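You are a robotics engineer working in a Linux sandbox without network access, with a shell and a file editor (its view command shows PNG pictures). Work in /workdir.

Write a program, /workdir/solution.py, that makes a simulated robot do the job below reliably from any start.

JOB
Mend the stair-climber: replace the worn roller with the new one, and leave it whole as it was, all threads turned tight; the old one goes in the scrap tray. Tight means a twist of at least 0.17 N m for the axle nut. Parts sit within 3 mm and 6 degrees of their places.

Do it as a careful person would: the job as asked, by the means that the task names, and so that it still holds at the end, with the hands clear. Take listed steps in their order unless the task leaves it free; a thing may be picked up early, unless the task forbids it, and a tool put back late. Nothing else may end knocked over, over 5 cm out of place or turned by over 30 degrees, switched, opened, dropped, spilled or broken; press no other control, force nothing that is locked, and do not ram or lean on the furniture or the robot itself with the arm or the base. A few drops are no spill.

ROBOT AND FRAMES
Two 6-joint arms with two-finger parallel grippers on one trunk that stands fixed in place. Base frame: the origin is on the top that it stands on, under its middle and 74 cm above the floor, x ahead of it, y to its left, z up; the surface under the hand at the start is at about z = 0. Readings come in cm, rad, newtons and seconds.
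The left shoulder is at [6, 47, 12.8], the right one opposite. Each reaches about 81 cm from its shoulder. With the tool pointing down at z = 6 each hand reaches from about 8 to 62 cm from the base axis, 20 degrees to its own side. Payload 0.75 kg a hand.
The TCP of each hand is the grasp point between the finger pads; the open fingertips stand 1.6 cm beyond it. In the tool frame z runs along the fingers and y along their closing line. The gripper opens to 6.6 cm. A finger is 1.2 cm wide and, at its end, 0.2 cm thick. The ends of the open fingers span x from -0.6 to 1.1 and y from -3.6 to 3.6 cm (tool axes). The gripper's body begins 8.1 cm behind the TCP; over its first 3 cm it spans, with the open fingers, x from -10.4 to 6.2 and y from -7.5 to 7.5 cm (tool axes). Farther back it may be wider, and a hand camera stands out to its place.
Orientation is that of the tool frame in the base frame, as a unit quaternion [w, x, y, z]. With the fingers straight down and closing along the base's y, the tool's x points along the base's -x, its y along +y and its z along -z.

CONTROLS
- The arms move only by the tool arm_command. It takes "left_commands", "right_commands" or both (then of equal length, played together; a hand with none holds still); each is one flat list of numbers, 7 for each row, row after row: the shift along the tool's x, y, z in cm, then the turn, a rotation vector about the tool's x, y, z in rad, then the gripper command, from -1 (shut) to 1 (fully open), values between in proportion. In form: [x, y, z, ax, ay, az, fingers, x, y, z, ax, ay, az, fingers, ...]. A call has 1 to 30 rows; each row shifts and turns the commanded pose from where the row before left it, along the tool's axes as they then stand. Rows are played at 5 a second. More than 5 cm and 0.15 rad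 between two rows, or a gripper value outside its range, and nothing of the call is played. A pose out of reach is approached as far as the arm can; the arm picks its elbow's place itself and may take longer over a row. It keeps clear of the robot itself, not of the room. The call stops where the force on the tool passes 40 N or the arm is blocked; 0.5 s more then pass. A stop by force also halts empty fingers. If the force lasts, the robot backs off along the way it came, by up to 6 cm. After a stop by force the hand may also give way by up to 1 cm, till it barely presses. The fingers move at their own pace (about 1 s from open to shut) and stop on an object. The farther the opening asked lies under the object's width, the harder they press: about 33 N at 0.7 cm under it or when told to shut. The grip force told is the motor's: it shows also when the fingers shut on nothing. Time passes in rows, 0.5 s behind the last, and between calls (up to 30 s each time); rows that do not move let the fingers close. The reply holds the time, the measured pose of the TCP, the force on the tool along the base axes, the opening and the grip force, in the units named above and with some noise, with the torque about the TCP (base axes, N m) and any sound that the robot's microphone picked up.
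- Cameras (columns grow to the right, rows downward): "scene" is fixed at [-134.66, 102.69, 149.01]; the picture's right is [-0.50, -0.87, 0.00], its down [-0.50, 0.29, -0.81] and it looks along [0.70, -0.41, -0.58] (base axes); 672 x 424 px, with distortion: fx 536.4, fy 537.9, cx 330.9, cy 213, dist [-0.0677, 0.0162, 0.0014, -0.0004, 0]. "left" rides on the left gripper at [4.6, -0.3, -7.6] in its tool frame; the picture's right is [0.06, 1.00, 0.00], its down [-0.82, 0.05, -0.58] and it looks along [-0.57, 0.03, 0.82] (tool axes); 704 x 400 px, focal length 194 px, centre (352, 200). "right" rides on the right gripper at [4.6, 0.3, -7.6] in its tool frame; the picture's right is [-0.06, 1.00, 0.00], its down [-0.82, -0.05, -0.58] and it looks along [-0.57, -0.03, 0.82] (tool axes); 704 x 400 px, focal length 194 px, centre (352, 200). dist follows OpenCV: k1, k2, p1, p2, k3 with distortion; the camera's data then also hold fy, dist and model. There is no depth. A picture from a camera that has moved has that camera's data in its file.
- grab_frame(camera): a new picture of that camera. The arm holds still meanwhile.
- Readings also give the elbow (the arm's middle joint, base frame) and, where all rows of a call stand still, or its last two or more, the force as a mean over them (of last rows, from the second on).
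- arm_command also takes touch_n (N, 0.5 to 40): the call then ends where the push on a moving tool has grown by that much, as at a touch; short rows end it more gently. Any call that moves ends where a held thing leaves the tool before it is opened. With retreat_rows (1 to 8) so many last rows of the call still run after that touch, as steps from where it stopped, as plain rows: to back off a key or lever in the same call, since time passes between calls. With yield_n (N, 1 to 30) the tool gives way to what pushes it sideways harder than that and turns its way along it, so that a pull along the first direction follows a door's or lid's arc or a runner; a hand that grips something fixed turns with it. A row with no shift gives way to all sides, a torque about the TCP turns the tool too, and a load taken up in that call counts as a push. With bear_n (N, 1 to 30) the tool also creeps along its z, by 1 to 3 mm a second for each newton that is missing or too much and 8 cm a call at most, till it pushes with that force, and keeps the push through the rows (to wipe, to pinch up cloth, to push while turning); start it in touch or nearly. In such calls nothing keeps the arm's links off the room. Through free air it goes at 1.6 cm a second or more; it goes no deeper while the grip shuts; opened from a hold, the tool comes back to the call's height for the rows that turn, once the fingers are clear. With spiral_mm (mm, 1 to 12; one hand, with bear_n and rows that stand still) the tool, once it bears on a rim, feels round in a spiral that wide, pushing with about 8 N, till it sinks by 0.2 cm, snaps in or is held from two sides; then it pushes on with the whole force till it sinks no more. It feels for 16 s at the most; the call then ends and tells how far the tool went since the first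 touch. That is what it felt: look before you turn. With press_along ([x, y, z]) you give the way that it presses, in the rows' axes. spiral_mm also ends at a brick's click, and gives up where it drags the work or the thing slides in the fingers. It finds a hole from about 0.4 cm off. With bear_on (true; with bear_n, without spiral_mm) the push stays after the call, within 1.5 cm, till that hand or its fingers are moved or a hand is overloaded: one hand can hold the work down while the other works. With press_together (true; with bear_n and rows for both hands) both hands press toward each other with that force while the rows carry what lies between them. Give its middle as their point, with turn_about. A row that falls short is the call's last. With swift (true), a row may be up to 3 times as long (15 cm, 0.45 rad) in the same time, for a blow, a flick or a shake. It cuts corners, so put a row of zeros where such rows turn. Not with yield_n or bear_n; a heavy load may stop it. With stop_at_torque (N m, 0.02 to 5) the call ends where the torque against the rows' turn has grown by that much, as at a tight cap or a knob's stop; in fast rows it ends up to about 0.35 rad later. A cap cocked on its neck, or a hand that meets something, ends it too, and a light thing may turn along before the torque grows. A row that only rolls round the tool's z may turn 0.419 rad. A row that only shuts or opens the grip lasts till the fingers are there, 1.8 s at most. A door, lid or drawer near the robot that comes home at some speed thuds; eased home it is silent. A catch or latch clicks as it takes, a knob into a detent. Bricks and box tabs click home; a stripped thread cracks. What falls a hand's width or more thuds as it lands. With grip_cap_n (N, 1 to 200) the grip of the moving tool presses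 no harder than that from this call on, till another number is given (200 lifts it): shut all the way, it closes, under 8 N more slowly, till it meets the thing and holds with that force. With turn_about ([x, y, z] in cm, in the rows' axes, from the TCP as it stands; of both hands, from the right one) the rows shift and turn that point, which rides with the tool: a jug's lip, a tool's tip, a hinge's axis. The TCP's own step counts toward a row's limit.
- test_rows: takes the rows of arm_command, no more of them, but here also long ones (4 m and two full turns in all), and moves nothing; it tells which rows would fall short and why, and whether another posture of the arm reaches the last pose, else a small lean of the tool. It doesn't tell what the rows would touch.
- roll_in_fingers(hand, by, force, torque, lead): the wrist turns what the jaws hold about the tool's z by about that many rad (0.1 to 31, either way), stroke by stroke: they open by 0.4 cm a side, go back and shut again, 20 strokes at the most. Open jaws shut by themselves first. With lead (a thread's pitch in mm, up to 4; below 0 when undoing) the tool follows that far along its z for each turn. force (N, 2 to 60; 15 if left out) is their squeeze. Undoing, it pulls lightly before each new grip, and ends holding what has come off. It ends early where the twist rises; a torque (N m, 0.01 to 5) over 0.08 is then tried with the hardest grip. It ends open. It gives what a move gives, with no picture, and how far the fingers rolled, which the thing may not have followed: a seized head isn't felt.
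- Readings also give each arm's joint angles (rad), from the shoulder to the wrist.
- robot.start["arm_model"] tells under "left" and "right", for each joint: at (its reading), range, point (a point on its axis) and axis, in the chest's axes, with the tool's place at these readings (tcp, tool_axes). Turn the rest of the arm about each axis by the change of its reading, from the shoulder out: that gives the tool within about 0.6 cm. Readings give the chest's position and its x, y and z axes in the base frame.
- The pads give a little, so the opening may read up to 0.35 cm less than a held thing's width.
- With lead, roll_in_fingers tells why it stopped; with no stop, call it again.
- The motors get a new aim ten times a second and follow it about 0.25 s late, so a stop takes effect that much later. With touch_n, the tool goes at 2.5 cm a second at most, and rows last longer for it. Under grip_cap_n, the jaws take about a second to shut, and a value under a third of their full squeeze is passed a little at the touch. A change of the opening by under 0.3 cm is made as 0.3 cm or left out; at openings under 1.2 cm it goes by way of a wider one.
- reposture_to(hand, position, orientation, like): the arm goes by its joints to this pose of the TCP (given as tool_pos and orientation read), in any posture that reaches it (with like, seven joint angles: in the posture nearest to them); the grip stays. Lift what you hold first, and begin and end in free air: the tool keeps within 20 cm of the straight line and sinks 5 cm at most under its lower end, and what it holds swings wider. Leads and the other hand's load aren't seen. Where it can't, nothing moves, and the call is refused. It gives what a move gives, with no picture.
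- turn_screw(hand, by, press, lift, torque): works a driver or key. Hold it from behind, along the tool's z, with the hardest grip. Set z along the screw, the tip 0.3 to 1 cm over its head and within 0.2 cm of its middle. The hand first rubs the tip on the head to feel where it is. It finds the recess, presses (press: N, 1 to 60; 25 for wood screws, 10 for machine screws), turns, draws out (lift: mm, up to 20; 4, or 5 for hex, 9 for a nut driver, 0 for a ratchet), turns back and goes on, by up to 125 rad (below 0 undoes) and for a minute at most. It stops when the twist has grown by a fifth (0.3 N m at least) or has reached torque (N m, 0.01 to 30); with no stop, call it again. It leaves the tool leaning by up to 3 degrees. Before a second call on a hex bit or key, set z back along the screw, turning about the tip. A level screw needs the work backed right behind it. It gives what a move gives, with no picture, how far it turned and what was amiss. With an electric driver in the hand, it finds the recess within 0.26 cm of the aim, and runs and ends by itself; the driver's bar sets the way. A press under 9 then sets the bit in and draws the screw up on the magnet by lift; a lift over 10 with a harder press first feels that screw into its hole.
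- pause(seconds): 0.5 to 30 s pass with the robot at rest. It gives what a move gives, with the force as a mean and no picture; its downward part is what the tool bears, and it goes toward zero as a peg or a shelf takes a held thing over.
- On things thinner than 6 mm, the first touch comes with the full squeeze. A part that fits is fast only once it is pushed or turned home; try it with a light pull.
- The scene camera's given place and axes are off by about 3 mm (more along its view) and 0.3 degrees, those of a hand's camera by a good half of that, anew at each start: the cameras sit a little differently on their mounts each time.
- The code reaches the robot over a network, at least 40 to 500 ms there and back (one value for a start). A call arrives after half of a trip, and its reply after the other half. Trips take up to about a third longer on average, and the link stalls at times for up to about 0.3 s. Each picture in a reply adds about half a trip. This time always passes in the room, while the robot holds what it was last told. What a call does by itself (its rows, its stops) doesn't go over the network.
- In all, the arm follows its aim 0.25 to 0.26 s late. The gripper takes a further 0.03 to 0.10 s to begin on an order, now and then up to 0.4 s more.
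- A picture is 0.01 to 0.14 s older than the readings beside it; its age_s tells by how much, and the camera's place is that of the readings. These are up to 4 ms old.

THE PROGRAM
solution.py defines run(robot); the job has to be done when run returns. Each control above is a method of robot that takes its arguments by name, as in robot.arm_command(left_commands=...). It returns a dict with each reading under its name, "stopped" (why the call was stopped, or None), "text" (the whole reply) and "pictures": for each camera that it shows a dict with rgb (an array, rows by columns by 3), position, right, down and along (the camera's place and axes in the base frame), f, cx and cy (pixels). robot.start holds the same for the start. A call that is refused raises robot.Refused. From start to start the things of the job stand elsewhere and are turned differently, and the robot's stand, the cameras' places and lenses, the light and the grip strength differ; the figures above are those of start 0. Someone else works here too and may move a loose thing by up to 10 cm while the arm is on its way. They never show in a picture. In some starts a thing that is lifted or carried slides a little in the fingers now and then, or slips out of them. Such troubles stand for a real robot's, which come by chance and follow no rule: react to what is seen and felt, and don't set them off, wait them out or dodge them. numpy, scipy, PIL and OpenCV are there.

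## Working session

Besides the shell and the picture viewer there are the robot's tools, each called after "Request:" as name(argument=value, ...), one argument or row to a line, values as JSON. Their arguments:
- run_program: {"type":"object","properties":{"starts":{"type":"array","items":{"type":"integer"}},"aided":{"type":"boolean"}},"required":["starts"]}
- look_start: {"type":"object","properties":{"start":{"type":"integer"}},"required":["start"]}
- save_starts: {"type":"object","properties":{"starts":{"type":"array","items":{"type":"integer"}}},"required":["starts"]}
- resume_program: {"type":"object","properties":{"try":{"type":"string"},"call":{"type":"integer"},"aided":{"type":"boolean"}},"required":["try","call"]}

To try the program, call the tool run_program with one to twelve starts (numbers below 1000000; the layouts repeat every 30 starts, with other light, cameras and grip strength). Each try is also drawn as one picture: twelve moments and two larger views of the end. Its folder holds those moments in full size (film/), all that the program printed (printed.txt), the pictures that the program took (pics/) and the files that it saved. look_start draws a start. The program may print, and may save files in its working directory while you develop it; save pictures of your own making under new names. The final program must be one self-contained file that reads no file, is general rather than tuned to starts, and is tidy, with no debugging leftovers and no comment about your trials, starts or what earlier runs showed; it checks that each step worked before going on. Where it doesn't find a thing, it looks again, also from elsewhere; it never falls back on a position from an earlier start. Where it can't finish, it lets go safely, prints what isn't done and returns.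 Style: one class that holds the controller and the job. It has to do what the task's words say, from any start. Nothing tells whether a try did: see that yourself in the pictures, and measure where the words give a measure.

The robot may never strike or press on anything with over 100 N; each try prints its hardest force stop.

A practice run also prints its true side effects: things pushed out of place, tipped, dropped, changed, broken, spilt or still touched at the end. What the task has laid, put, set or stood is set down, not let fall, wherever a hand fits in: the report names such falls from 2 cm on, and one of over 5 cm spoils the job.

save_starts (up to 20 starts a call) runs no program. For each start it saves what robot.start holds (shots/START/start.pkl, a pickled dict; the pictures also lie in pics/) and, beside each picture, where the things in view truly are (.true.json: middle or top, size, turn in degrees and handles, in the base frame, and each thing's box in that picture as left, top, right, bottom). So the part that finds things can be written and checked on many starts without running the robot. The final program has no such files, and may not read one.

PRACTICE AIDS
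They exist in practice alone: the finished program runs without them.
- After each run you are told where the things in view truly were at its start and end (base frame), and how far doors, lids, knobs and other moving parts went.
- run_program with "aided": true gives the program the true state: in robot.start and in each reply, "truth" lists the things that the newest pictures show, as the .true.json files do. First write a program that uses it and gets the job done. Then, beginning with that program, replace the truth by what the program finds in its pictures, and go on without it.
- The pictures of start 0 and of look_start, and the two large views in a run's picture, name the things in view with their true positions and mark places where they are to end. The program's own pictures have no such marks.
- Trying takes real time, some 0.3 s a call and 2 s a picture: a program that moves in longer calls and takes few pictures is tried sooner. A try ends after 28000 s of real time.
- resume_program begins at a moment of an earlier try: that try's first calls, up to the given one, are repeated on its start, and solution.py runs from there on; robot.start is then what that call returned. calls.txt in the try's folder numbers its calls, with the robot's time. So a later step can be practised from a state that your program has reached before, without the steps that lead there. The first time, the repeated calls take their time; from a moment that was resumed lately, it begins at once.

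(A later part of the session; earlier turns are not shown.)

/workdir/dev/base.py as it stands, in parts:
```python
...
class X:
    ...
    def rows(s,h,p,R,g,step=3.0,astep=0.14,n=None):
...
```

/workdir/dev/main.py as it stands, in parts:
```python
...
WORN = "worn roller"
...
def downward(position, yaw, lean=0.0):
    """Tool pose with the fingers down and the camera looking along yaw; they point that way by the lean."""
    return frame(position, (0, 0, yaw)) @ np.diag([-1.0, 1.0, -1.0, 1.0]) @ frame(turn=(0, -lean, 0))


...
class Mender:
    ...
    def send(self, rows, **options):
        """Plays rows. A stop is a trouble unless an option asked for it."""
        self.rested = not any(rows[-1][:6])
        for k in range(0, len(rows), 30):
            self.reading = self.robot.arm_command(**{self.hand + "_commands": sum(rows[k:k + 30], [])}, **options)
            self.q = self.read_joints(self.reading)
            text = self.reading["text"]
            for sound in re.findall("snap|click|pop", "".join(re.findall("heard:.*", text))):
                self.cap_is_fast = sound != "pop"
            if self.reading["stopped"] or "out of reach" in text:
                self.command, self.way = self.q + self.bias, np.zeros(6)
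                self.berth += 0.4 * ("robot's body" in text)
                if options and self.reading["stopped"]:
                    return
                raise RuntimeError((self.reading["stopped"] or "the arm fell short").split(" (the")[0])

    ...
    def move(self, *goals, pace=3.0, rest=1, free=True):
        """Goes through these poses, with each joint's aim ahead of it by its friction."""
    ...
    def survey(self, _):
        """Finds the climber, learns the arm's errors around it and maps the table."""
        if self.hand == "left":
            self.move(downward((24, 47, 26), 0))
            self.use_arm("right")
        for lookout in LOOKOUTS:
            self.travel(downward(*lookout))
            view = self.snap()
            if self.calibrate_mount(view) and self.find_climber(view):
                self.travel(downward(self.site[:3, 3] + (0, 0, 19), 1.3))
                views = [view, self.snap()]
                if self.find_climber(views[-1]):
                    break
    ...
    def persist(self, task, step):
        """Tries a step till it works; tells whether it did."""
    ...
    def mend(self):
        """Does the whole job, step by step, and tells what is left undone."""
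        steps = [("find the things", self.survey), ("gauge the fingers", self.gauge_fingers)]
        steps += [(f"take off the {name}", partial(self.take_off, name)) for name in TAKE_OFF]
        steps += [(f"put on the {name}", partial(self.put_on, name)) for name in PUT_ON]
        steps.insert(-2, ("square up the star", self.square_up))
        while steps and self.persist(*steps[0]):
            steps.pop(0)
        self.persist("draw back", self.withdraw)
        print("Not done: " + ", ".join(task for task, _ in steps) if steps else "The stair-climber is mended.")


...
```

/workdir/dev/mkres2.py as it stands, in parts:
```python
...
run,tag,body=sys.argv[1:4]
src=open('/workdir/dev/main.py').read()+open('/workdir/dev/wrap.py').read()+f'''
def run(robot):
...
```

View /workdir/m.png

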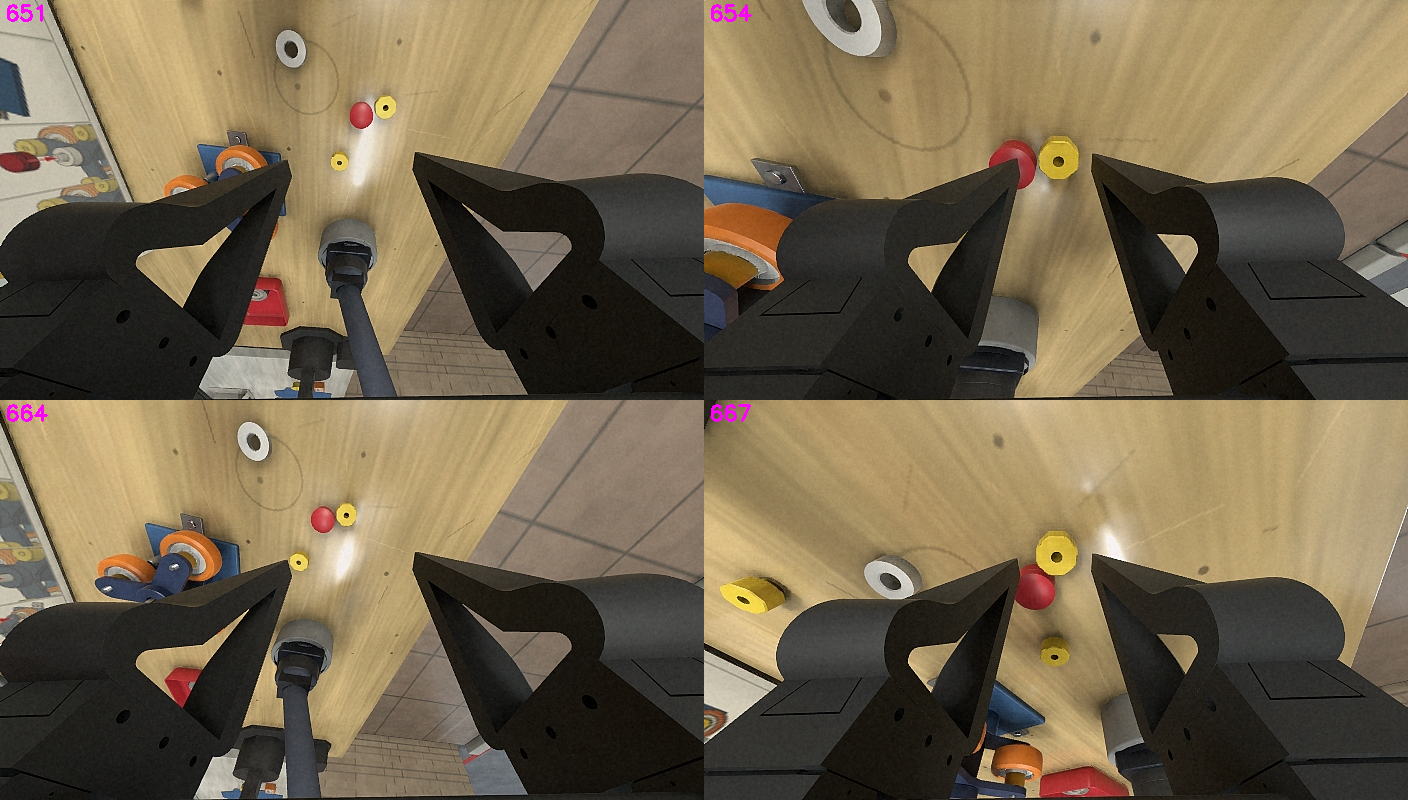

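```bash
cd /workdir; python - <<'E'
s=open('dev/main.py').read()
def rep(a,b):
    global s
    assert s.count(a)==1,(a,s.count(a))
    s=s.replace(a,b)
rep('''            self.reading = self.robot.arm_command(**{self.hand + "_commands": sum(rows[k:k + 30], [])}, **options)
''','''            try:
                self.reading = self.robot.arm_command(**{self.hand + "_commands": sum(rows[k:k + 30], [])}, **options)
            except self.robot.Refused:
                self.command = self.q + self.bias
                raise
''')
rep('''        while steps and self.persist(*steps[0]):
            steps.pop(0)
        self.persist("draw back", self.withdraw)
        print("Not done: " + ", ".join(task for task, _ in steps) if steps else "The stair-climber is mended.")
''','''        undone = []
        for k, (task, step) in enumerate(steps):
            if self.persist(task, step):
                continue
            if WORN in task and WORN not in self.mounted and not self.held:     # the rest can be done without it
                undone.append(f"lay the {WORN} in the tray")
            else:
                undone += [left for left, _ in steps[k:]]
                break
        if not self.persist("draw back", self.withdraw):
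            undone.append("draw back")
        print("Not done: " + ", ".join(undone) if undone else "The stair-climber is mended.")
''')
rep('''            self.move(downward((24, 47, 26), 0))
''','''            self.move(downward((24, 47, 26), 0))    # out of the right hand's way
''')
open('dev/main.py','w').write(s)
E
awk 'length>120{print FILENAME": "FNR}' dev/main.py; cp dev/main.py dev/main_v14.py; cp dev/main.py solution.py
python - <<'E'
import ast,re
src=open('/workdir/solution.py').read(); t=ast.parse(src)
names=[n.name for n in ast.walk(t) if isinstance(n,ast.FunctionDef)]+[x.id for n in t.body if isinstance(n,ast.Assign) for x in n.targets]
print('unused:',[n for n in names if len(re.findall(r'\b'+n+r'\b',src))<2])
print('classes',[n.name for n in ast.walk(t) if isinstance(n,ast.ClassDef)], 'lines',src.count('\n'))
print(re.findall(r'open\(|pickle|truth|imwrite|\.save|TODO|debug',src))
E
grep -n "#" solution.py | sed -E 's/^([0-9]+):.*# ?/\1: /' | cut -c1-120; grep -n "print(" solution.py
```

```text
unused: ['run', '__init__']
classes ['Mender'] lines 1766
[]
17: the readings' joints that move
18: how far friction lets each trail its aim
19: N m per rad
20: from the TCP to the fingertips
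21: the gripper's widest opening
22: height of the TCP that clears the climber
23: a nut's way from tight to free
24: how far off its seat a seated part may look
25: N m for the nuts, well above the 0.17 asked
26: the table's hue under neutral light
30: seat: height of the underside on the climber; hold: height of the fingertips over the underside;
31: pin: top of what the part slides on; edge: where that pin first fills the part's bore.
44: half its length and width
45: the table is mapped on a grid of such cells
47: Places and yaws from which the hand's camera overlooks the table.
51: for ways around the robot's mast
52: radius at each height
159: poses of the climber's stand and of the tray
160: number of the axle with the worn roller
161: which cells of the table are free
162: kept free for the plate, which needs the most room
163: the part in the fingers, with its pose in the tool's frame
165: the robot refuses poses close to its mast
166: follows the cap's snap and pop
167: whether the hand has laid the worn roller in the tray
168: the star has some play on its stand
169: the parts that are on the climber
171: how far each nut is turned on
172: poses of the parts on the table
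173: tool poses from which one of them could not be taken
174: sum of the table's pixels seen so far
177: ---------------------------------------------------------------- kinematics
259: -------------------------------------------------------------------- motion
477: --------------------------------------------------------------------- sight
661: -------------------------------------------------------------------- shapes
662: A shape is a convex cloud of points, the colour of its outline (None: not looked for) and whether it
663: hides what is behind it.
720: these have play of their own
725: ------------------------------------------------------------ finding things
1020: ---------------------------------------------------------------------- room
1149: -------------------------------------------------------------------- survey
1154: out of the right hand's way
1227: ------------------------------------------------------------------ handling
1375: out from under the climber's rollers
1643: ----------------------------------------------------------------------- job
1651: it has fallen in, and is set down properly once
1755: the rest can be done without it
1733:                print(f"{task}: {trouble}")
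1762:        print("Not done: " + ", ".join(undone) if undone else "The stair-climber is mended.")
```

Request:
run_program(
  starts=[100,101,102,103,104,105,106,107,108,109,110,111],
  aided=false,
)

```text
start 100: the program ran to its end; ended at 1207 s after 839 calls; force stops 0; side effects: none; picture: runs/033_start100/film.png
truly, at the start (base frame, cm): inner star plate middle [27.8, 0.0, 5.4], turned -90.0 degrees; trolley roller middle [31.7, 0.0, 4.7], turned -90.0 degrees; trolley roller middle [23.9, 4.5, 4.7], turned -90.0 degrees; roller middle [33.2, -26.2, 1.0], turned -150.0 degrees; outer star plate middle [27.8, 0.0, 7.5], turned -90.0 degrees; hub collar middle [26.5, 0.0, 8.7], turned -90.0 degrees; axle nut middle [31.7, 0.0, 8.0], turned -90.0 degrees; axle nut middle [23.9, 4.5, 8.0], turned -90.0 degrees; axle nut middle [23.9, -4.5, 8.0], turned -90.0 degrees; hub cap middle [26.5, 0.0, 10.2], turned -90.0 degrees; worn roller middle [23.9, -4.5, 4.7], turned -90.0 degrees; scrap top [17.9, 27.8, 0.4], turned -125.0 degrees; climber leaflet middle [51.2, 3.2, 13.3], turned -89.0 degrees; scrap tray middle [17.9, 27.8, 1.5], turned -125.0 degrees
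truly, at the end (base frame, cm): inner star plate middle [27.8, 0.0, 5.4], turned -90.0 degrees; trolley roller middle [31.6, 0.0, 4.7], turned -90.0 degrees; trolley roller middle [23.9, 4.6, 4.7], turned -91.0 degrees; brass spacer middle [23.9, 4.5, 6.2], turned -83.0 degrees; roller middle [23.9, -4.4, 4.7], turned -128.0 degrees; brass spacer middle [23.9, -4.4, 6.2], turned 9.0 degrees; outer star plate middle [27.8, 0.0, 7.5], turned -89.0 degrees; hub collar middle [26.5, -0.1, 8.7], turned -92.0 degrees; axle nut middle [31.7, 0.1, 8.0], turned 92.0 degrees; axle nut middle [23.9, 4.5, 8.0], turned 94.0 degrees; axle nut middle [23.9, -4.5, 8.0], turned 91.0 degrees; hub cap middle [26.5, 0.0, 10.2], turned -90.0 degrees; worn roller middle [15.7, 23.7, 1.4], turned -72.0 degrees; scrap top [17.9, 27.8, 0.4], turned -125.0 degrees; scrap tray middle [17.9, 27.8, 1.5], turned -125.0 degrees; climber leaflet middle [51.2, 3.2, 13.3], turned -89.0 degrees
put on the spacer: the spacer is not where it was seen
The stair-climber is mended.

start 101: the program ran to its end; ended at 1093 s after 812 calls; force stops 0; side effects: none; picture: runs/033_start101/film.png
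truly, at the start (base frame, cm): inner star plate middle [27.8, -10.0, 5.4], turned -90.0 degrees; trolley roller middle [31.7, -10.0, 4.7], turned -90.0 degrees; trolley roller middle [23.9, -5.5, 4.7], turned -90.0 degrees; roller middle [30.7, -41.8, 1.0], turned -164.0 degrees; outer star plate middle [27.8, -10.0, 7.5], turned -90.0 degrees; hub collar middle [26.5, -10.0, 8.7], turned -90.0 degrees; axle nut middle [31.7, -10.0, 8.0], turned -90.0 degrees; axle nut middle [23.9, -5.5, 8.0], turned -90.0 degrees; axle nut middle [23.9, -14.5, 8.0], turned -90.0 degrees; hub cap middle [26.5, -10.0, 10.2], turned -90.0 degrees; worn roller middle [23.9, -14.5, 4.7], turned -90.0 degrees; scrap top [21.6, 10.2, 0.4], turned -59.0 degrees; climber leaflet middle [50.1, -6.8, 13.3], turned -89.0 degrees; scrap tray middle [21.6, 10.2, 1.5], turned -59.0 degrees
truly, at the end (base frame, cm): inner star plate middle [27.8, -10.0, 5.4], turned -90.0 degrees; trolley roller middle [31.7, -10.0, 4.7], turned -91.0 degrees; trolley roller middle [24.0, -5.5, 4.7], turned -90.0 degrees; roller middle [23.9, -14.5, 4.7], turned -117.0 degrees; outer star plate middle [27.9, -9.9, 7.5], turned -89.0 degrees; hub collar middle [26.5, -10.0, 8.7], turned -89.0 degrees; axle nut middle [31.7, -10.0, 8.0], turned 78.0 degrees; axle nut middle [23.9, -5.5, 8.0], turned 97.0 degrees; axle nut middle [24.0, -14.5, 8.0], turned 85.0 degrees; hub cap middle [26.5, -10.0, 10.2], turned 164.0 degrees; worn roller middle [21.6, 10.2, 1.4], turned -78.0 degrees; scrap top [21.6, 10.2, 0.4], turned -59.0 degrees; climber leaflet middle [50.1, -6.8, 13.3], turned -89.0 degrees; scrap tray middle [21.6, 10.2, 1.5], turned -59.0 degrees
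The stair-climber is mended.

start 102: the program ran to its end; ended at 1129 s after 822 calls; force stops 0; side effects: none; picture: runs/033_start102/film.png
truly, at the start (base frame, cm): inner star plate middle [17.8, -10.0, 5.4], turned -90.0 degrees; trolley roller middle [21.7, -10.0, 4.7], turned -90.0 degrees; brass spacer middle [21.7, -10.0, 6.2], turned -90.0 degrees; trolley roller middle [13.9, -5.5, 4.7], turned -90.0 degrees; roller middle [23.5, -24.9, 1.0], turned -69.0 degrees; outer star plate middle [17.8, -10.0, 7.5], turned -90.0 degrees; hub collar middle [16.5, -10.0, 8.7], turned -90.0 degrees; axle nut middle [21.7, -10.0, 8.0], turned -90.0 degrees; axle nut middle [13.9, -5.5, 8.0], turned -90.0 degrees; axle nut middle [13.9, -14.5, 8.0], turned -90.0 degrees; hub cap middle [16.5, -10.0, 10.2], turned -90.0 degrees; worn roller middle [13.9, -14.5, 4.7], turned -90.0 degrees; scrap top [14.1, 16.8, 0.4], turned -59.0 degrees; climber leaflet middle [45.5, -3.4, 13.3], turned -94.0 degrees
truly, at the end (base frame, cm): inner star plate middle [17.7, -10.0, 5.4], turned -90.0 degrees; trolley roller middle [21.7, -10.0, 4.7], turned -91.0 degrees; trolley roller middle [13.9, -5.5, 4.7], turned -90.0 degrees; roller middle [13.9, -14.5, 4.7], turned -60.0 degrees; outer star plate middle [17.8, -10.0, 7.5], turned -90.0 degrees; hub collar middle [16.5, -10.1, 8.7], turned -91.0 degrees; axle nut middle [21.6, -10.0, 8.0], turned 120.0 degrees; axle nut middle [13.8, -5.5, 8.0], turned 99.0 degrees; axle nut middle [13.9, -14.5, 8.0], turned 96.0 degrees; hub cap middle [16.5, -10.0, 10.2], turned -91.0 degrees; worn roller middle [14.3, 16.6, 1.4], turned -67.0 degrees; scrap top [14.1, 16.8, 0.4], turned -59.0 degrees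; climber leaflet middle [45.5, -3.4, 13.3], turned -94.0 degrees; scrap tray middle [14.1, 16.8, 1.5], turned -59.0 degrees
The stair-climber is mended.

start 103: the program ran to its end; ended at 1477 s after 849 calls; force stops 0; side effects: none; picture: runs/033_start103/film.png
truly, at the start (base frame, cm): inner star plate middle [27.8, -10.0, 5.4], turned -90.0 degrees; trolley roller middle [31.7, -10.0, 4.7], turned -90.0 degrees; trolley roller middle [23.9, -5.5, 4.7], turned -90.0 degrees; roller middle [26.4, -27.4, 1.0], turned 156.0 degrees; outer star plate middle [27.8, -10.0, 7.5], turned -90.0 degrees; hub collar middle [26.5, -10.0, 8.7], turned -90.0 degrees; axle nut middle [31.7, -10.0, 8.0], turned -90.0 degrees; axle nut middle [23.9, -5.5, 8.0], turned -90.0 degrees; axle nut middle [23.9, -14.5, 8.0], turned -90.0 degrees; hub cap middle [26.5, -10.0, 10.2], turned -90.0 degrees; worn roller middle [23.9, -14.5, 4.7], turned -90.0 degrees; scrap top [13.6, 15.5, 0.4], turned -123.0 degrees; climber leaflet middle [51.4, -20.7, 13.3], turned -87.0 degrees; scrap tray middle [13.6, 15.5, 1.5], turned -123.0 degrees
truly, at the end (base frame, cm): inner star plate middle [27.8, -10.0, 5.4], turned -90.0 degrees; trolley roller middle [31.7, -10.0, 4.7], turned -89.0 degrees; trolley roller middle [23.9, -5.5, 4.7], turned -89.0 degrees; roller middle [24.0, -14.5, 4.7], turned 142.0 degrees; outer star plate middle [27.9, -10.0, 7.5], turned -90.0 degrees; hub collar middle [26.5, -10.0, 8.7], turned -90.0 degrees; axle nut middle [31.7, -10.0, 8.0], turned 135.0 degrees; axle nut middle [23.9, -5.5, 8.0], turned 88.0 degrees; axle nut middle [23.9, -14.5, 8.0], turned 90.0 degrees; hub cap middle [26.5, -10.0, 10.2], turned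 -120.0 degrees; worn roller middle [12.6, 13.2, 1.4], turned -69.0 degrees; scrap top [13.6, 15.5, 0.4], turned -123.0 degrees; climber leaflet middle [51.4, -20.7, 13.3], turned -87.0 degrees; scrap tray middle [13.6, 15.5, 1.5], turned -123.0 degrees
put on the plate: the plate is not where it was seen
The stair-climber is mended.

start 104: the program ran to its end; ended at 1311 s after 799 calls; force stops 0; side effects: none; picture: runs/033_start104/film.png
truly, at the start (base frame, cm): inner star plate middle [17.8, -5.0, 5.4], turned -90.0 degrees; trolley roller middle [21.7, -5.0, 4.7], turned -90.0 degrees; trolley roller middle [13.9, -0.5, 4.7], turned -90.0 degrees; roller middle [12.1, -23.2, 1.0], turned -15.0 degrees; outer star plate middle [17.8, -5.0, 7.5], turned -90.0 degrees; hub collar middle [16.5, -5.0, 8.7], turned -90.0 degrees; axle nut middle [21.7, -5.0, 8.0], turned -90.0 degrees; axle nut middle [13.9, -0.5, 8.0], turned -90.0 degrees; axle nut middle [13.9, -9.5, 8.0], turned -90.0 degrees; hub cap middle [16.5, -5.0, 10.2], turned -90.0 degrees; worn roller middle [13.9, -9.5, 4.7], turned -90.0 degrees; scrap top [20.3, 23.2, 0.4], turned -94.0 degrees; climber leaflet middle [46.6, -1.7, 13.3], turned -90.0 degrees; scrap tray middle [20.3, 23.2, 1.5], turned -94.0 degrees
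truly, at the end (base frame, cm): inner star plate middle [17.9, -5.0, 5.4], turned -90.0 degrees; trolley roller middle [21.7, -5.0, 4.7], turned -93.0 degrees; trolley roller middle [14.1, -0.4, 4.7], turned -91.0 degrees; roller middle [13.9, -9.4, 4.7], turned -31.0 degrees; outer star plate middle [17.9, -5.0, 7.5], turned -90.0 degrees; hub collar middle [16.5, -5.0, 8.7], turned -89.0 degrees; axle nut middle [21.8, -5.0, 8.0], turned 92.0 degrees; axle nut middle [14.0, -0.4, 8.0], turned 85.0 degrees; axle nut middle [13.9, -9.4, 8.0], turned -106.0 degrees; hub cap middle [16.5, -5.0, 10.2], turned -113.0 degrees; worn roller middle [19.7, 19.4, 1.4], turned -73.0 degrees; scrap top [20.3, 23.2, 0.4], turned -94.0 degrees; scrap tray middle [20.3, 23.2, 1.5], turned -94.0 degrees; climber leaflet middle [46.6, -1.7, 13.3], turned -90.0 degrees
The stair-climber is mended.

start 105: the program ran to its end; ended at 1128 s after 817 calls; force stops 0; side effects: none; picture: runs/033_start105/film.png
truly, at the start (base frame, cm): inner star plate middle [17.8, -10.0, 5.4], turned -90.0 degrees; trolley roller middle [21.7, -10.0, 4.7], turned -90.0 degrees; trolley roller middle [13.9, -5.5, 4.7], turned -90.0 degrees; roller middle [0.8, -20.1, 1.0], turned -129.0 degrees; outer star plate middle [17.8, -10.0, 7.5], turned -90.0 degrees; hub collar middle [16.5, -10.0, 8.7], turned -90.0 degrees; axle nut middle [21.7, -10.0, 8.0], turned -90.0 degrees; axle nut middle [13.9, -5.5, 8.0], turned -90.0 degrees; axle nut middle [13.9, -14.5, 8.0], turned -90.0 degrees; hub cap middle [16.5, -10.0, 10.2], turned -90.0 degrees; worn roller middle [13.9, -14.5, 4.7], turned -90.0 degrees; scrap top [11.2, 16.6, 0.4], turned -120.0 degrees; climber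 leaflet middle [38.3, -17.4, 13.3], turned -97.0 degrees
truly, at the end (base frame, cm): inner star plate middle [17.8, -9.9, 5.4], turned -90.0 degrees; trolley roller middle [21.6, -10.0, 4.7], turned -90.0 degrees; trolley roller middle [13.9, -5.5, 4.7], turned -90.0 degrees; roller middle [13.8, -14.4, 4.7], turned 157.0 degrees; outer star plate middle [17.8, -10.0, 7.5], turned -90.0 degrees; hub collar middle [16.5, -10.0, 8.7], turned -31.0 degrees; axle nut middle [21.7, -9.9, 8.0], turned 89.0 degrees; axle nut middle [13.8, -5.4, 8.0], turned 88.0 degrees; axle nut middle [13.9, -14.5, 8.0], turned 101.0 degrees; hub cap middle [16.5, -10.0, 10.2], turned -91.0 degrees; worn roller middle [9.5, 13.3, 1.4], turned -67.0 degrees; scrap top [11.2, 16.6, 0.4], turned -120.0 degrees; climber leaflet middle [38.3, -17.4, 13.3], turned -97.0 degrees; scrap tray middle [11.2, 16.6, 1.5], turned -120.0 degrees
The stair-climber is mended.

start 106: the program ran to its end; ended at 1222 s after 812 calls; force stops 0; side effects: none; picture: runs/033_start106/film.png
truly, at the start (base frame, cm): inner star plate middle [17.8, -10.0, 5.4], turned -90.0 degrees; trolley roller middle [21.7, -10.0, 4.7], turned -90.0 degrees; brass spacer middle [21.7, -10.0, 6.2], turned -90.0 degrees; trolley roller middle [13.9, -5.5, 4.7], turned -90.0 degrees; roller middle [23.5, -31.5, 1.0], turned -82.0 degrees; outer star plate middle [17.8, -10.0, 7.5], turned -90.0 degrees; hub collar middle [16.5, -10.0, 8.7], turned -90.0 degrees; axle nut middle [21.7, -10.0, 8.0], turned -90.0 degrees; axle nut middle [13.9, -5.5, 8.0], turned -90.0 degrees; axle nut middle [13.9, -14.5, 8.0], turned -90.0 degrees; hub cap middle [16.5, -10.0, 10.2], turned -90.0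 degrees; worn roller middle [13.9, -14.5, 4.7], turned -90.0 degrees; scrap top [15.0, 20.8, 0.4], turned -78.0 degrees; scrap tray middle [15.0, 20.8, 1.5], turned -78.0 degrees; climber leaflet middle [42.0, 2.1, 13.3], turned -89.0 degrees
truly, at the end (base frame, cm): inner star plate middle [17.8, -9.9, 5.4], turned -90.0 degrees; trolley roller middle [21.7, -9.9, 4.7], turned -89.0 degrees; trolley roller middle [13.9, -5.4, 4.7], turned -91.0 degrees; roller middle [13.8, -14.4, 4.7], turned -66.0 degrees; outer star plate middle [17.8, -10.0, 7.5], turned -90.0 degrees; hub collar middle [16.4, -10.0, 8.7], turned -90.0 degrees; axle nut middle [21.7, -10.0, 8.0], turned 102.0 degrees; axle nut middle [13.9, -5.4, 8.0], turned 72.0 degrees; axle nut middle [13.8, -14.4, 8.0], turned 92.0 degrees; hub cap middle [16.5, -10.0, 10.2], turned -91.0 degrees; worn roller middle [15.5, 18.4, 1.4], turned -69.0 degrees; scrap top [15.0, 20.8, 0.4], turned -78.0 degrees; scrap tray middle [15.0, 20.8, 1.5], turned -78.0 degrees; climber leaflet middle [42.0, 2.1, 13.3], turned -89.0 degrees
The stair-climber is mended.

start 107: the program ran to its end; ended at 1396 s after 834 calls; force stops 0; side effects: none; picture: runs/033_start107/film.png
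truly, at the start (base frame, cm): inner star plate middle [17.8, -10.0, 5.4], turned -90.0 degrees; trolley roller middle [21.7, -10.0, 4.7], turned -90.0 degrees; trolley roller middle [13.9, -5.5, 4.7], turned -90.0 degrees; roller middle [16.0, -24.0, 1.0], turned -22.0 degrees; outer star plate middle [17.8, -10.0, 7.5], turned -90.0 degrees; hub collar middle [16.5, -10.0, 8.7], turned -90.0 degrees; axle nut middle [21.7, -10.0, 8.0], turned -90.0 degrees; axle nut middle [13.9, -5.5, 8.0], turned -90.0 degrees; axle nut middle [13.9, -14.5, 8.0], turned -90.0 degrees; hub cap middle [16.5, -10.0, 10.2], turned -90.0 degrees; worn roller middle [13.9, -14.5, 4.7], turned -90.0 degrees; scrap top [18.9, 22.5, 0.4], turned -87.0 degrees; climber leaflet middle [43.6, -14.6, 13.3], turned -100.0 degrees; scrap tray middle [18.9, 22.5, 1.5], turned -87.0 degrees
truly, at the end (base frame, cm): inner star plate middle [17.8, -9.9, 5.4], turned -90.0 degrees; trolley roller middle [21.6, -10.0, 4.7], turned -92.0 degrees; trolley roller middle [13.9, -5.4, 4.7], turned -91.0 degrees; roller middle [13.9, -14.4, 4.7], turned -94.0 degrees; outer star plate middle [17.8, -9.9, 7.5], turned -90.0 degrees; hub collar middle [16.5, -10.0, 8.7], turned -89.0 degrees; axle nut middle [21.7, -9.9, 8.0], turned 120.0 degrees; axle nut middle [13.9, -5.4, 8.0], turned 102.0 degrees; axle nut middle [13.9, -14.4, 8.0], turned 98.0 degrees; hub cap middle [16.5, -10.0, 10.2], turned 15.0 degrees; worn roller middle [19.3, 17.7, 1.4], turned -73.0 degrees; scrap top [18.9, 22.5, 0.4], turned -87.0 degrees; climber leaflet middle [43.6, -14.6, 13.3], turned -100.0 degrees; scrap tray middle [18.9, 22.5, 1.5], turned -87.0 degrees
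take off the worn roller: the worn roller does not stand where it was put
put on the roller: the roller is not where it was seen
The stair-climber is mended.

start 108: the program ran to its end; ended at 1131 s after 819 calls; force stops 0; side effects: none; picture: runs/033_start108/film.png
truly, at the start (base frame, cm): inner star plate middle [27.8, -10.0, 5.4], turned -90.0 degrees; trolley roller middle [31.7, -10.0, 4.7], turned -90.0 degrees; brass spacer middle [31.7, -10.0, 6.2], turned -90.0 degrees; trolley roller middle [23.9, -5.5, 4.7], turned -90.0 degrees; brass spacer middle [23.9, -5.5, 6.2], turned -90.0 degrees; roller middle [8.5, -23.6, 1.0], turned 111.0 degrees; outer star plate middle [27.8, -10.0, 7.5], turned -90.0 degrees; hub collar middle [26.5, -10.0, 8.7], turned -90.0 degrees; axle nut middle [31.7, -10.0, 8.0], turned -90.0 degrees; axle nut middle [23.9, -5.5, 8.0], turned -90.0 degrees; axle nut middle [23.9, -14.5, 8.0], turned -90.0 degrees; hub cap middle [26.5, -10.0, 10.2], turned -90.0 degrees; worn roller middle [23.9, -14.5, 4.7], turned -90.0 degrees; scrap top [22.8, 11.9, 0.4], turned -122.0 degrees; scrap tray middle [22.8, 11.9, 1.5], turned -122.0 degrees; climber leaflet middle [54.0, -22.4, 13.3], turned -86.0 degrees
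truly, at the end (base frame, cm): inner star plate middle [27.8, -10.0, 5.4], turned -90.0 degrees; trolley roller middle [31.6, -9.9, 4.7], turned -90.0 degrees; trolley roller middle [23.8, -5.4, 4.7], turned -90.0 degrees; roller middle [23.8, -14.5, 4.7], turned 88.0 degrees; outer star plate middle [27.8, -10.0, 7.5], turned -89.0 degrees; hub collar middle [26.5, -10.0, 8.7], turned -95.0 degrees; axle nut middle [31.7, -9.9, 8.0], turned 105.0 degrees; axle nut middle [23.9, -5.5, 8.0], turned 134.0 degrees; axle nut middle [23.9, -14.5, 8.0], turned 114.0 degrees; hub cap middle [26.5, -10.0, 10.2], turned -90.0 degrees; worn roller middle [22.8, 12.1, 1.4], turned -77.0 degrees; scrap top [22.8, 11.9, 0.4], turned -122.0 degrees; climber leaflet middle [54.0, -22.4, 13.3], turned -86.0 degrees; scrap tray middle [22.8, 11.9, 1.5], turned -122.0 degrees
put on the collar: the collar is not where it was seen
The stair-climber is mended.

start 109: the program ran to its end; ended at 1395 s after 844 calls; force stops 0; side effects: none; picture: runs/033_start109/film.png
truly, at the start (base frame, cm): inner star plate middle [17.8, -10.0, 5.4], turned -90.0 degrees; trolley roller middle [21.7, -10.0, 4.7], turned -90.0 degrees; trolley roller middle [13.9, -5.5, 4.7], turned -90.0 degrees; roller middle [24.0, -26.2, 1.0], turned -130.0 degrees; outer star plate middle [17.8, -10.0, 7.5], turned -90.0 degrees; hub collar middle [16.5, -10.0, 8.7], turned -90.0 degrees; axle nut middle [21.7, -10.0, 8.0], turned -90.0 degrees; axle nut middle [13.9, -5.5, 8.0], turned -90.0 degrees; axle nut middle [13.9, -14.5, 8.0], turned -90.0 degrees; hub cap middle [16.5, -10.0, 10.2], turned -90.0 degrees; worn roller middle [13.9, -14.5, 4.7], turned -90.0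 degrees; scrap top [17.7, 12.8, 0.4], turned -81.0 degrees; climber leaflet middle [43.3, -18.2, 13.3], turned -94.0 degrees
truly, at the end (base frame, cm): inner star plate middle [17.8, -10.0, 5.4], turned -90.0 degrees; trolley roller middle [21.6, -10.0, 4.7], turned -90.0 degrees; trolley roller middle [13.8, -5.6, 4.7], turned -90.0 degrees; roller middle [13.9, -14.6, 4.7], turned -159.0 degrees; outer star plate middle [17.8, -10.1, 7.5], turned -89.0 degrees; hub collar middle [16.4, -10.0, 8.7], turned -92.0 degrees; axle nut middle [21.7, -10.0, 8.0], turned -105.0 degrees; axle nut middle [13.8, -5.6, 8.0], turned 100.0 degrees; axle nut middle [13.9, -14.6, 8.0], turned 130.0 degrees; hub cap middle [16.5, -10.0, 10.2], turned -91.0 degrees; worn roller middle [17.6, 12.5, 1.4], turned -74.0 degrees; scrap top [17.7, 12.8, 0.4], turned -81.0 degrees; climber leaflet middle [43.3, -18.2, 13.3], turned -94.0 degrees; scrap tray middle [17.7, 12.8, 1.5], turned -81.0 degrees
put on the plate: the plate is not where it was seen
The stair-climber is mended.

start 110: the program ran to its end; ended at 1160 s after 801 calls; force stops 0; side effects: none; picture: runs/033_start110/film.png
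truly, at the start (base frame, cm): inner star plate middle [27.8, -10.0, 5.4], turned -90.0 degrees; trolley roller middle [31.7, -10.0, 4.7], turned -90.0 degrees; trolley roller middle [23.9, -5.5, 4.7], turned -90.0 degrees; roller middle [22.4, -26.9, 1.0], turned 108.0 degrees; outer star plate middle [27.8, -10.0, 7.5], turned -90.0 degrees; hub collar middle [26.5, -10.0, 8.7], turned -90.0 degrees; axle nut middle [31.7, -10.0, 8.0], turned -90.0 degrees; axle nut middle [23.9, -5.5, 8.0], turned -90.0 degrees; axle nut middle [23.9, -14.5, 8.0], turned -90.0 degrees; hub cap middle [26.5, -10.0, 10.2], turned -90.0 degrees; worn roller middle [23.9, -14.5, 4.7], turned -90.0 degrees; scrap top [18.4, 14.1, 0.4], turned -97.0 degrees; scrap tray middle [18.4, 14.1, 1.5], turned -97.0 degrees; climber leaflet middle [53.7, 0.8, 13.3], turned -74.0 degrees
truly, at the end (base frame, cm): inner star plate middle [27.8, -10.0, 5.4], turned -90.0 degrees; trolley roller middle [31.7, -10.0, 4.7], turned -95.0 degrees; trolley roller middle [23.9, -5.4, 4.7], turned -91.0 degrees; roller middle [24.0, -14.4, 4.7], turned 120.0 degrees; outer star plate middle [27.9, -10.0, 7.5], turned -89.0 degrees; hub collar middle [26.5, -10.1, 8.7], turned -90.0 degrees; axle nut middle [31.7, -9.9, 8.0], turned 74.0 degrees; axle nut middle [23.9, -5.5, 8.0], turned 93.0 degrees; axle nut middle [23.9, -14.5, 8.0], turned 113.0 degrees; hub cap middle [26.5, -10.0, 10.2], turned -91.0 degrees; worn roller middle [18.1, 11.6, 1.4], turned -76.0 degrees; scrap top [18.4, 14.1, 0.4], turned -97.0 degrees; scrap tray middle [18.4, 14.1, 1.5], turned -97.0 degrees; climber leaflet middle [53.7, 0.8, 13.3], turned -74.0 degrees
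The stair-climber is mended.

start 111: the program ran to its end; ended at 1179 s after 816 calls; force stops 0; side effects: none; picture: runs/033_start111/film.png
truly, at the start (base frame, cm): inner star plate middle [22.8, -10.0, 5.4], turned -90.0 degrees; trolley roller middle [26.7, -10.0, 4.7], turned -90.0 degrees; brass spacer middle [26.7, -10.0, 6.2], turned -90.0 degrees; trolley roller middle [18.9, -5.5, 4.7], turned -90.0 degrees; roller middle [18.0, -27.4, 1.0], turned 54.0 degrees; outer star plate middle [22.8, -10.0, 7.5], turned -90.0 degrees; hub collar middle [21.5, -10.0, 8.7], turned -90.0 degrees; axle nut middle [26.7, -10.0, 8.0], turned -90.0 degrees; axle nut middle [18.9, -5.5, 8.0], turned -90.0 degrees; axle nut middle [18.9, -14.5, 8.0], turned -90.0 degrees; hub cap middle [21.5, -10.0, 10.2], turned -90.0 degrees; worn roller middle [18.9, -14.5, 4.7], turned -90.0 degrees; scrap top [23.8, 17.2, 0.4], turned -78.0 degrees; climber leaflet middle [48.7, -19.8, 13.3], turned -71.0 degrees; scrap tray middle [23.8, 17.2, 1.5], turned -78.0 degrees
truly, at the end (base frame, cm): inner star plate middle [22.8, -9.9, 5.4], turned -90.0 degrees; trolley roller middle [26.6, -10.0, 4.7], turned -90.0 degrees; trolley roller middle [18.8, -5.4, 4.7], turned -90.0 degrees; roller middle [18.8, -14.5, 4.7], turned 58.0 degrees; outer star plate middle [22.8, -9.9, 7.5], turned -90.0 degrees; hub collar middle [21.5, -10.1, 8.7], turned -67.0 degrees; axle nut middle [26.7, -9.9, 8.0], turned 86.0 degrees; axle nut middle [18.9, -5.4, 8.0], turned 93.0 degrees; axle nut middle [18.9, -14.4, 8.0], turned 120.0 degrees; hub cap middle [21.5, -10.0, 10.2], turned -91.0 degrees; worn roller middle [24.0, 16.2, 1.4], turned -81.0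 degrees; scrap top [23.8, 17.2, 0.4], turned -78.0 degrees; climber leaflet middle [48.7, -19.8, 13.3], turned -71.0 degrees; scrap tray middle [23.8, 17.2, 1.5], turned -78.0 degrees
The stair-climber is mended.
```

```bash
cd /workdir; cmp solution.py dev/main_v14.py && echo same; ls runs/033_start107 runs/033_start107/film; ls runs/033_start107/pics | tail -n 6; tail -n 4 runs/033_start107/calls.txt; python -c "
import cv2,glob
for f in sorted(glob.glob('runs/033_start107/film/*'))[-3:]: print(f, cv2.imread(f).shape if f.endswith('png') else '')"
```

```text
same
runs/033_start107:
calls.txt
film
film.png
pics
printed.txt
solution.py

runs/033_start107/film:
00_0s.png
01_54s.png
02_89s.png
03_143s.png
04_228s.png
05_318s.png
06_496s.png
07_652s.png
08_802s.png
09_989s.png
10_1157s.png
11_1396s.png
876_right.json
876_right.png
882_right.json
882_right.png
896_right.json
896_right.png
831 1390.9 s arm_command
832 1392.0 s arm_command
833 1392.3 s grab_frame
834 1396.0 s arm_command
runs/033_start107/film/09_989s.png (400, 640, 3)
runs/033_start107/film/10_1157s.png (400, 640, 3)
runs/033_start107/film/11_1396s.png (400, 640, 3)
```

```bash
cd /workdir && cmp solution.py dev/main_v14.py && echo same && ls runs | grep 033 && ls runs/033_start100 runs/033_start100/film
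```

```text
same
033_start100
033_start101
033_start102
033_start103
033_start104
033_start105
033_start106
033_start107
033_start108
033_start109
033_start110
033_start111
runs/033_start100:
calls.txt
film
film.png
pics
printed.txt
solution.py

runs/033_start100/film:
00_0s.png
01_38s.png
02_86s.png
03_127s.png
04_198s.png
05_281s.png
06_436s.png
07_599s.png
08_744s.png
09_872s.png
10_1076s.png
11_1207s.png
```

View /workdir/runs/033_start107/film.png

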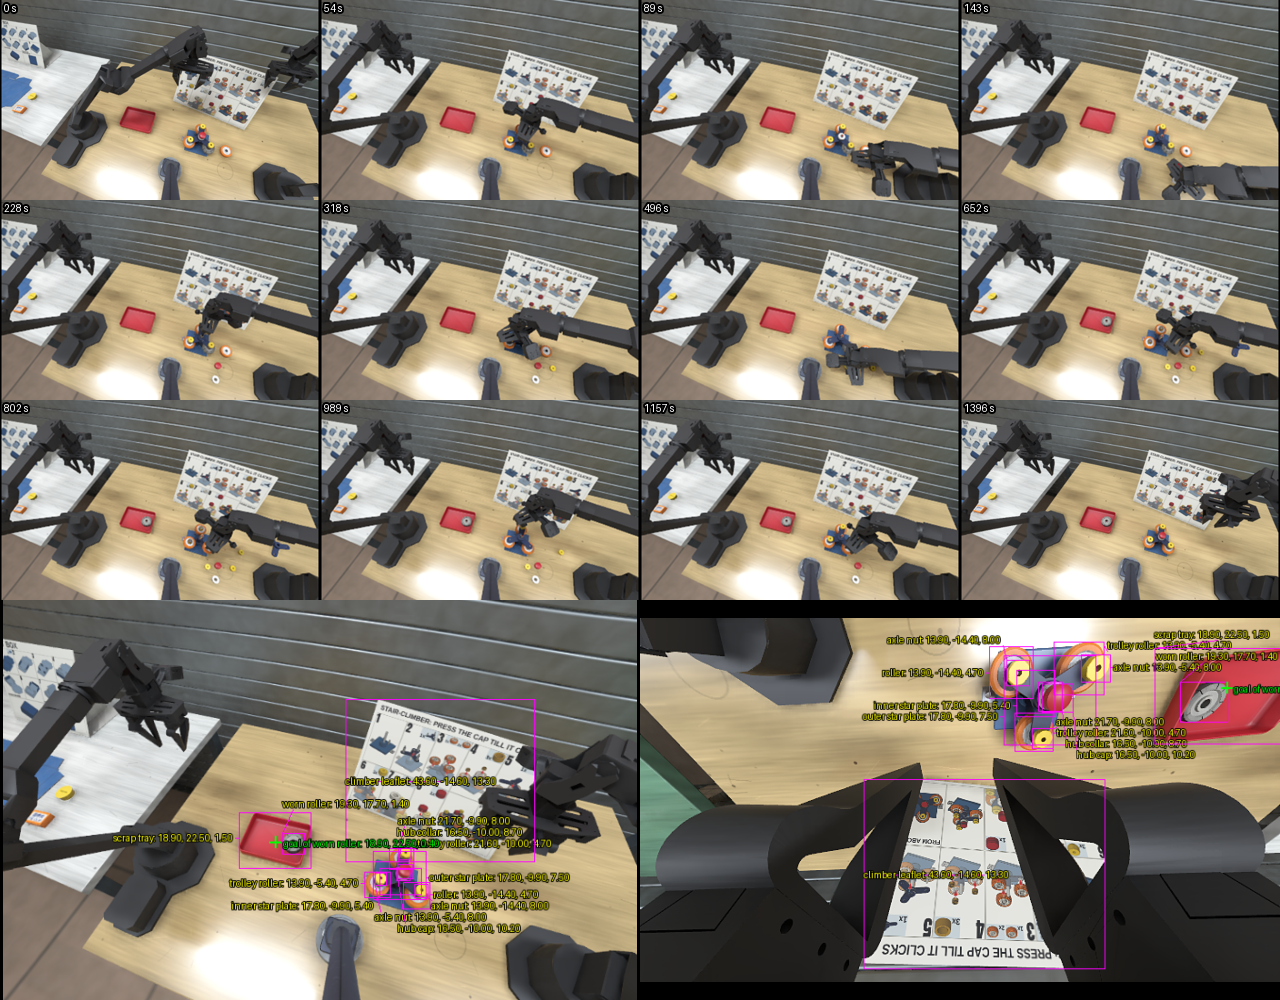

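```bash
cd /workdir && cat runs/033_start107/printed.txt | tail -40; tail -12 runs/033_start107/calls.txt; cat dev/mkres2.py
```

```text
take off the worn roller: the worn roller does not stand where it was put
put on the roller: the roller is not where it was seen
The stair-climber is mended.
823 1380.0 s arm_command
824 1381.2 s arm_command
825 1382.5 s arm_command
826 1383.7 s arm_command
827 1385.0 s arm_command
828 1386.1 s arm_command
829 1387.1 s arm_command
830 1389.0 s arm_command
831 1390.9 s arm_command
832 1392.0 s arm_command
833 1392.3 s grab_frame
834 1396.0 s arm_command
import sys
run,tag,body=sys.argv[1:4]
src=open('/workdir/dev/main.py').read()+open('/workdir/dev/wrap.py').read()+f'''
def run(robot):
    r = harness(robot)
    try:
        m = load_state(r, '/workdir/runs/{run}/state_{tag}.pkl')
        m.reading = robot.start; m.play()
        def go(name): print(name, m.persist('put on ' + name, partial(m.put_on, name)))
        {body}
    except Exception as e:
        say(_tb.format_exc()); print('ENDED', repr(e)[:200])
'''
open('/workdir/solution.py','w').write(src.replace("s.clock = robot.start['clock']","s.clock = robot.start.get('clock')"))
```

```bash
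cd /workdir && grep -n "    def " solution.py
```

```text
157:    def __init__(self, robot):
179:    def use_arm(self, hand):
198:    def forward(self, q):
212:    def modelled(self, q, errors):
219:    def tool_pose(self, q=None):
223:    def solve(self, goal, q):
234:    def bearing(self, point):
239:    def posture(self, goal):
245:    def reaches(self, goal):
249:    def read_joints(self, reading):
261:    def width(self):
264:    def load(self):
267:    def twist(self):
270:    def row(self, shift=(0, 0, 0), turn=(0, 0, 0)):
273:    def send(self, rows, **options):
293:    def play(self, commands=(), rest=1):
306:    def jaws(self, opening):
310:    def roll(self, angle, **options):
317:    def route(self, q, goals, pace):
336:    def move(self, *goals, pace=3.0, rest=1, free=True):
352:    def above(self, pose, height):
359:    def rise(self, height=SAFE, pace=3.0):
364:    def squeeze(self, goals):
373:    def travel(self, goal):
385:    def glide(self, goal, along=(0, 0, -1)):
405:    def offset(self, goal):
414:    def settle(self, goal, within):
429:    def heave(self, rise):
437:    def lift(self, rise):
447:    def touch_down(self, most):
455:    def bears(self):
467:    def relax(self, joints=slice(None)):
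473:    def push(self, force):
479:    def snap(self):
489:    def balance(self, rgb):
500:    def project(view, points):
503:    def sample(self, view, picture, points):
512:    def cover(self, view, mask, points, rim):
518:    def hide(self, view, shapes, pose):
523:    def mask_fingers(self, view):
534:    def outline(self, view, points):
549:    def visible(self, view, shapes, pose):
571:    def find_edges(view, pixels, normals, colour, reach):
596:    def fit(self, view, shapes, prior, spread, reaches=(6, 4, 2, 2), riders=()):
631:    def calibrate_mount(self, view):
636:        def drawn(x):
666:    def shapes(name):
689:    def seat(self, name):
697:    def climber(self):
727:    def sight(self, view, reaches=(6, 4, 2, 2), learn=False, guess=None):
741:    def learn_errors(self):
745:        def misses(x):
757:    def find_climber(self, view):
766:        def share(colour, points):
793:    def votes(self, views, colour, points):
802:    def map_table(self, views):
806:    def raise_walls(self):
815:    def on_tray(self, points, margin):
819:    def find_tray(self, views):
836:    def fit_tray(self, view, guess):
839:    def fit_loose(self, view, name, guess):
846:    def open_ground(self):
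849:    def search(self, view, name, least=0.65):
879:    def fit_askew(self, views, name, pose):
888:    def search_askew(self, views, name):
904:        def clearness(pose, shifts=np.zeros((1, 3))):
919:    def locate(self, name):
921:        def over(pose, turn=0.0):
948:    def on_pin(self, name):
965:    def look(self, learn=False):
974:    def look_in_hand(self, view):
988:    def gripping(self):
991:    def tilt(self):
995:    def is_seated(self, view, name):
1002:    def top_pixels(self, view, name, pose):
1007:    def has_colour(self, view, name, pose):
1011:    def shows_top(self, view, name, pose):
1023:    def room(pose, opening, obstacles, load=np.zeros((0, 3))):
1036:    def points(shapes):
1039:    def scene(self, but):
1044:    def obstacles(self, but):
1053:    def relief(self, but):
1061:    def failed_at(self, pose):
1064:    def drawback(self, tool, opening, obstacles):
1070:    def choose_hold(self, name, point, obstacles, leans=(0,), wish=None):
1092:    def choose_askew_hold(self, name):
1116:    def choose_place(self, name):
1118:        def size(other):
1139:    def stroke_range(self, point):
1151:    def survey(self, _):
1189:    def touch_cap(self):
1201:    def gauge_fingers(self, _):
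1215:    def locate_tray(self):
1230:    def grasp(name, pose, yaw, lean=0.0):
1235:    def straddle(self, name, pose, yaw, find, lean=0.0):
1254:    def grip(self, name, pose, width=None):
1266:    def let_go(self):
1271:    def seat_yaw(self, name):
1281:    def height_over_seat(self):
1284:    def unmount(self, name, height=0.0):
1286:        def find(_, learn):
1307:    def pull_cap(self):
1318:    def stroke(self, name, start, end, **options):
1334:    def unscrew(self, name, seat, low, high):
1356:    def pick(self, name):
1358:        def find(pose, _):
1383:    def pick_askew(self, name):
1405:    def foot(self, tool):
1411:    def setting(self, point, yaw):
1418:    def park(self):
1441:    def check_put(self, name):
1450:    def level_grip(self):
1457:    def tray_poses(self):
1477:    def scrap(self):
1503:    def over_seat(self, height, yaw):
1510:    def line_up(self, yaw):
1525:    def feel_around(self, radius):
1543:    def sink(self, yaw, depth):
1563:    def slide_on(self, name):
1575:    def press(self, most):
1584:    def press_home(self):
1593:    def screw_on(self, name):
1645:    def may_stay(self, name):
1656:    def take_off(self, name, again):
1673:    def put_on(self, name, again):
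1697:    def square_up(self, _):
1699:        def find(*_):
1714:    def recover(self):
1724:    def persist(self, task, step):
1736:    def withdraw(self, again):
1745:    def mend(self):
```

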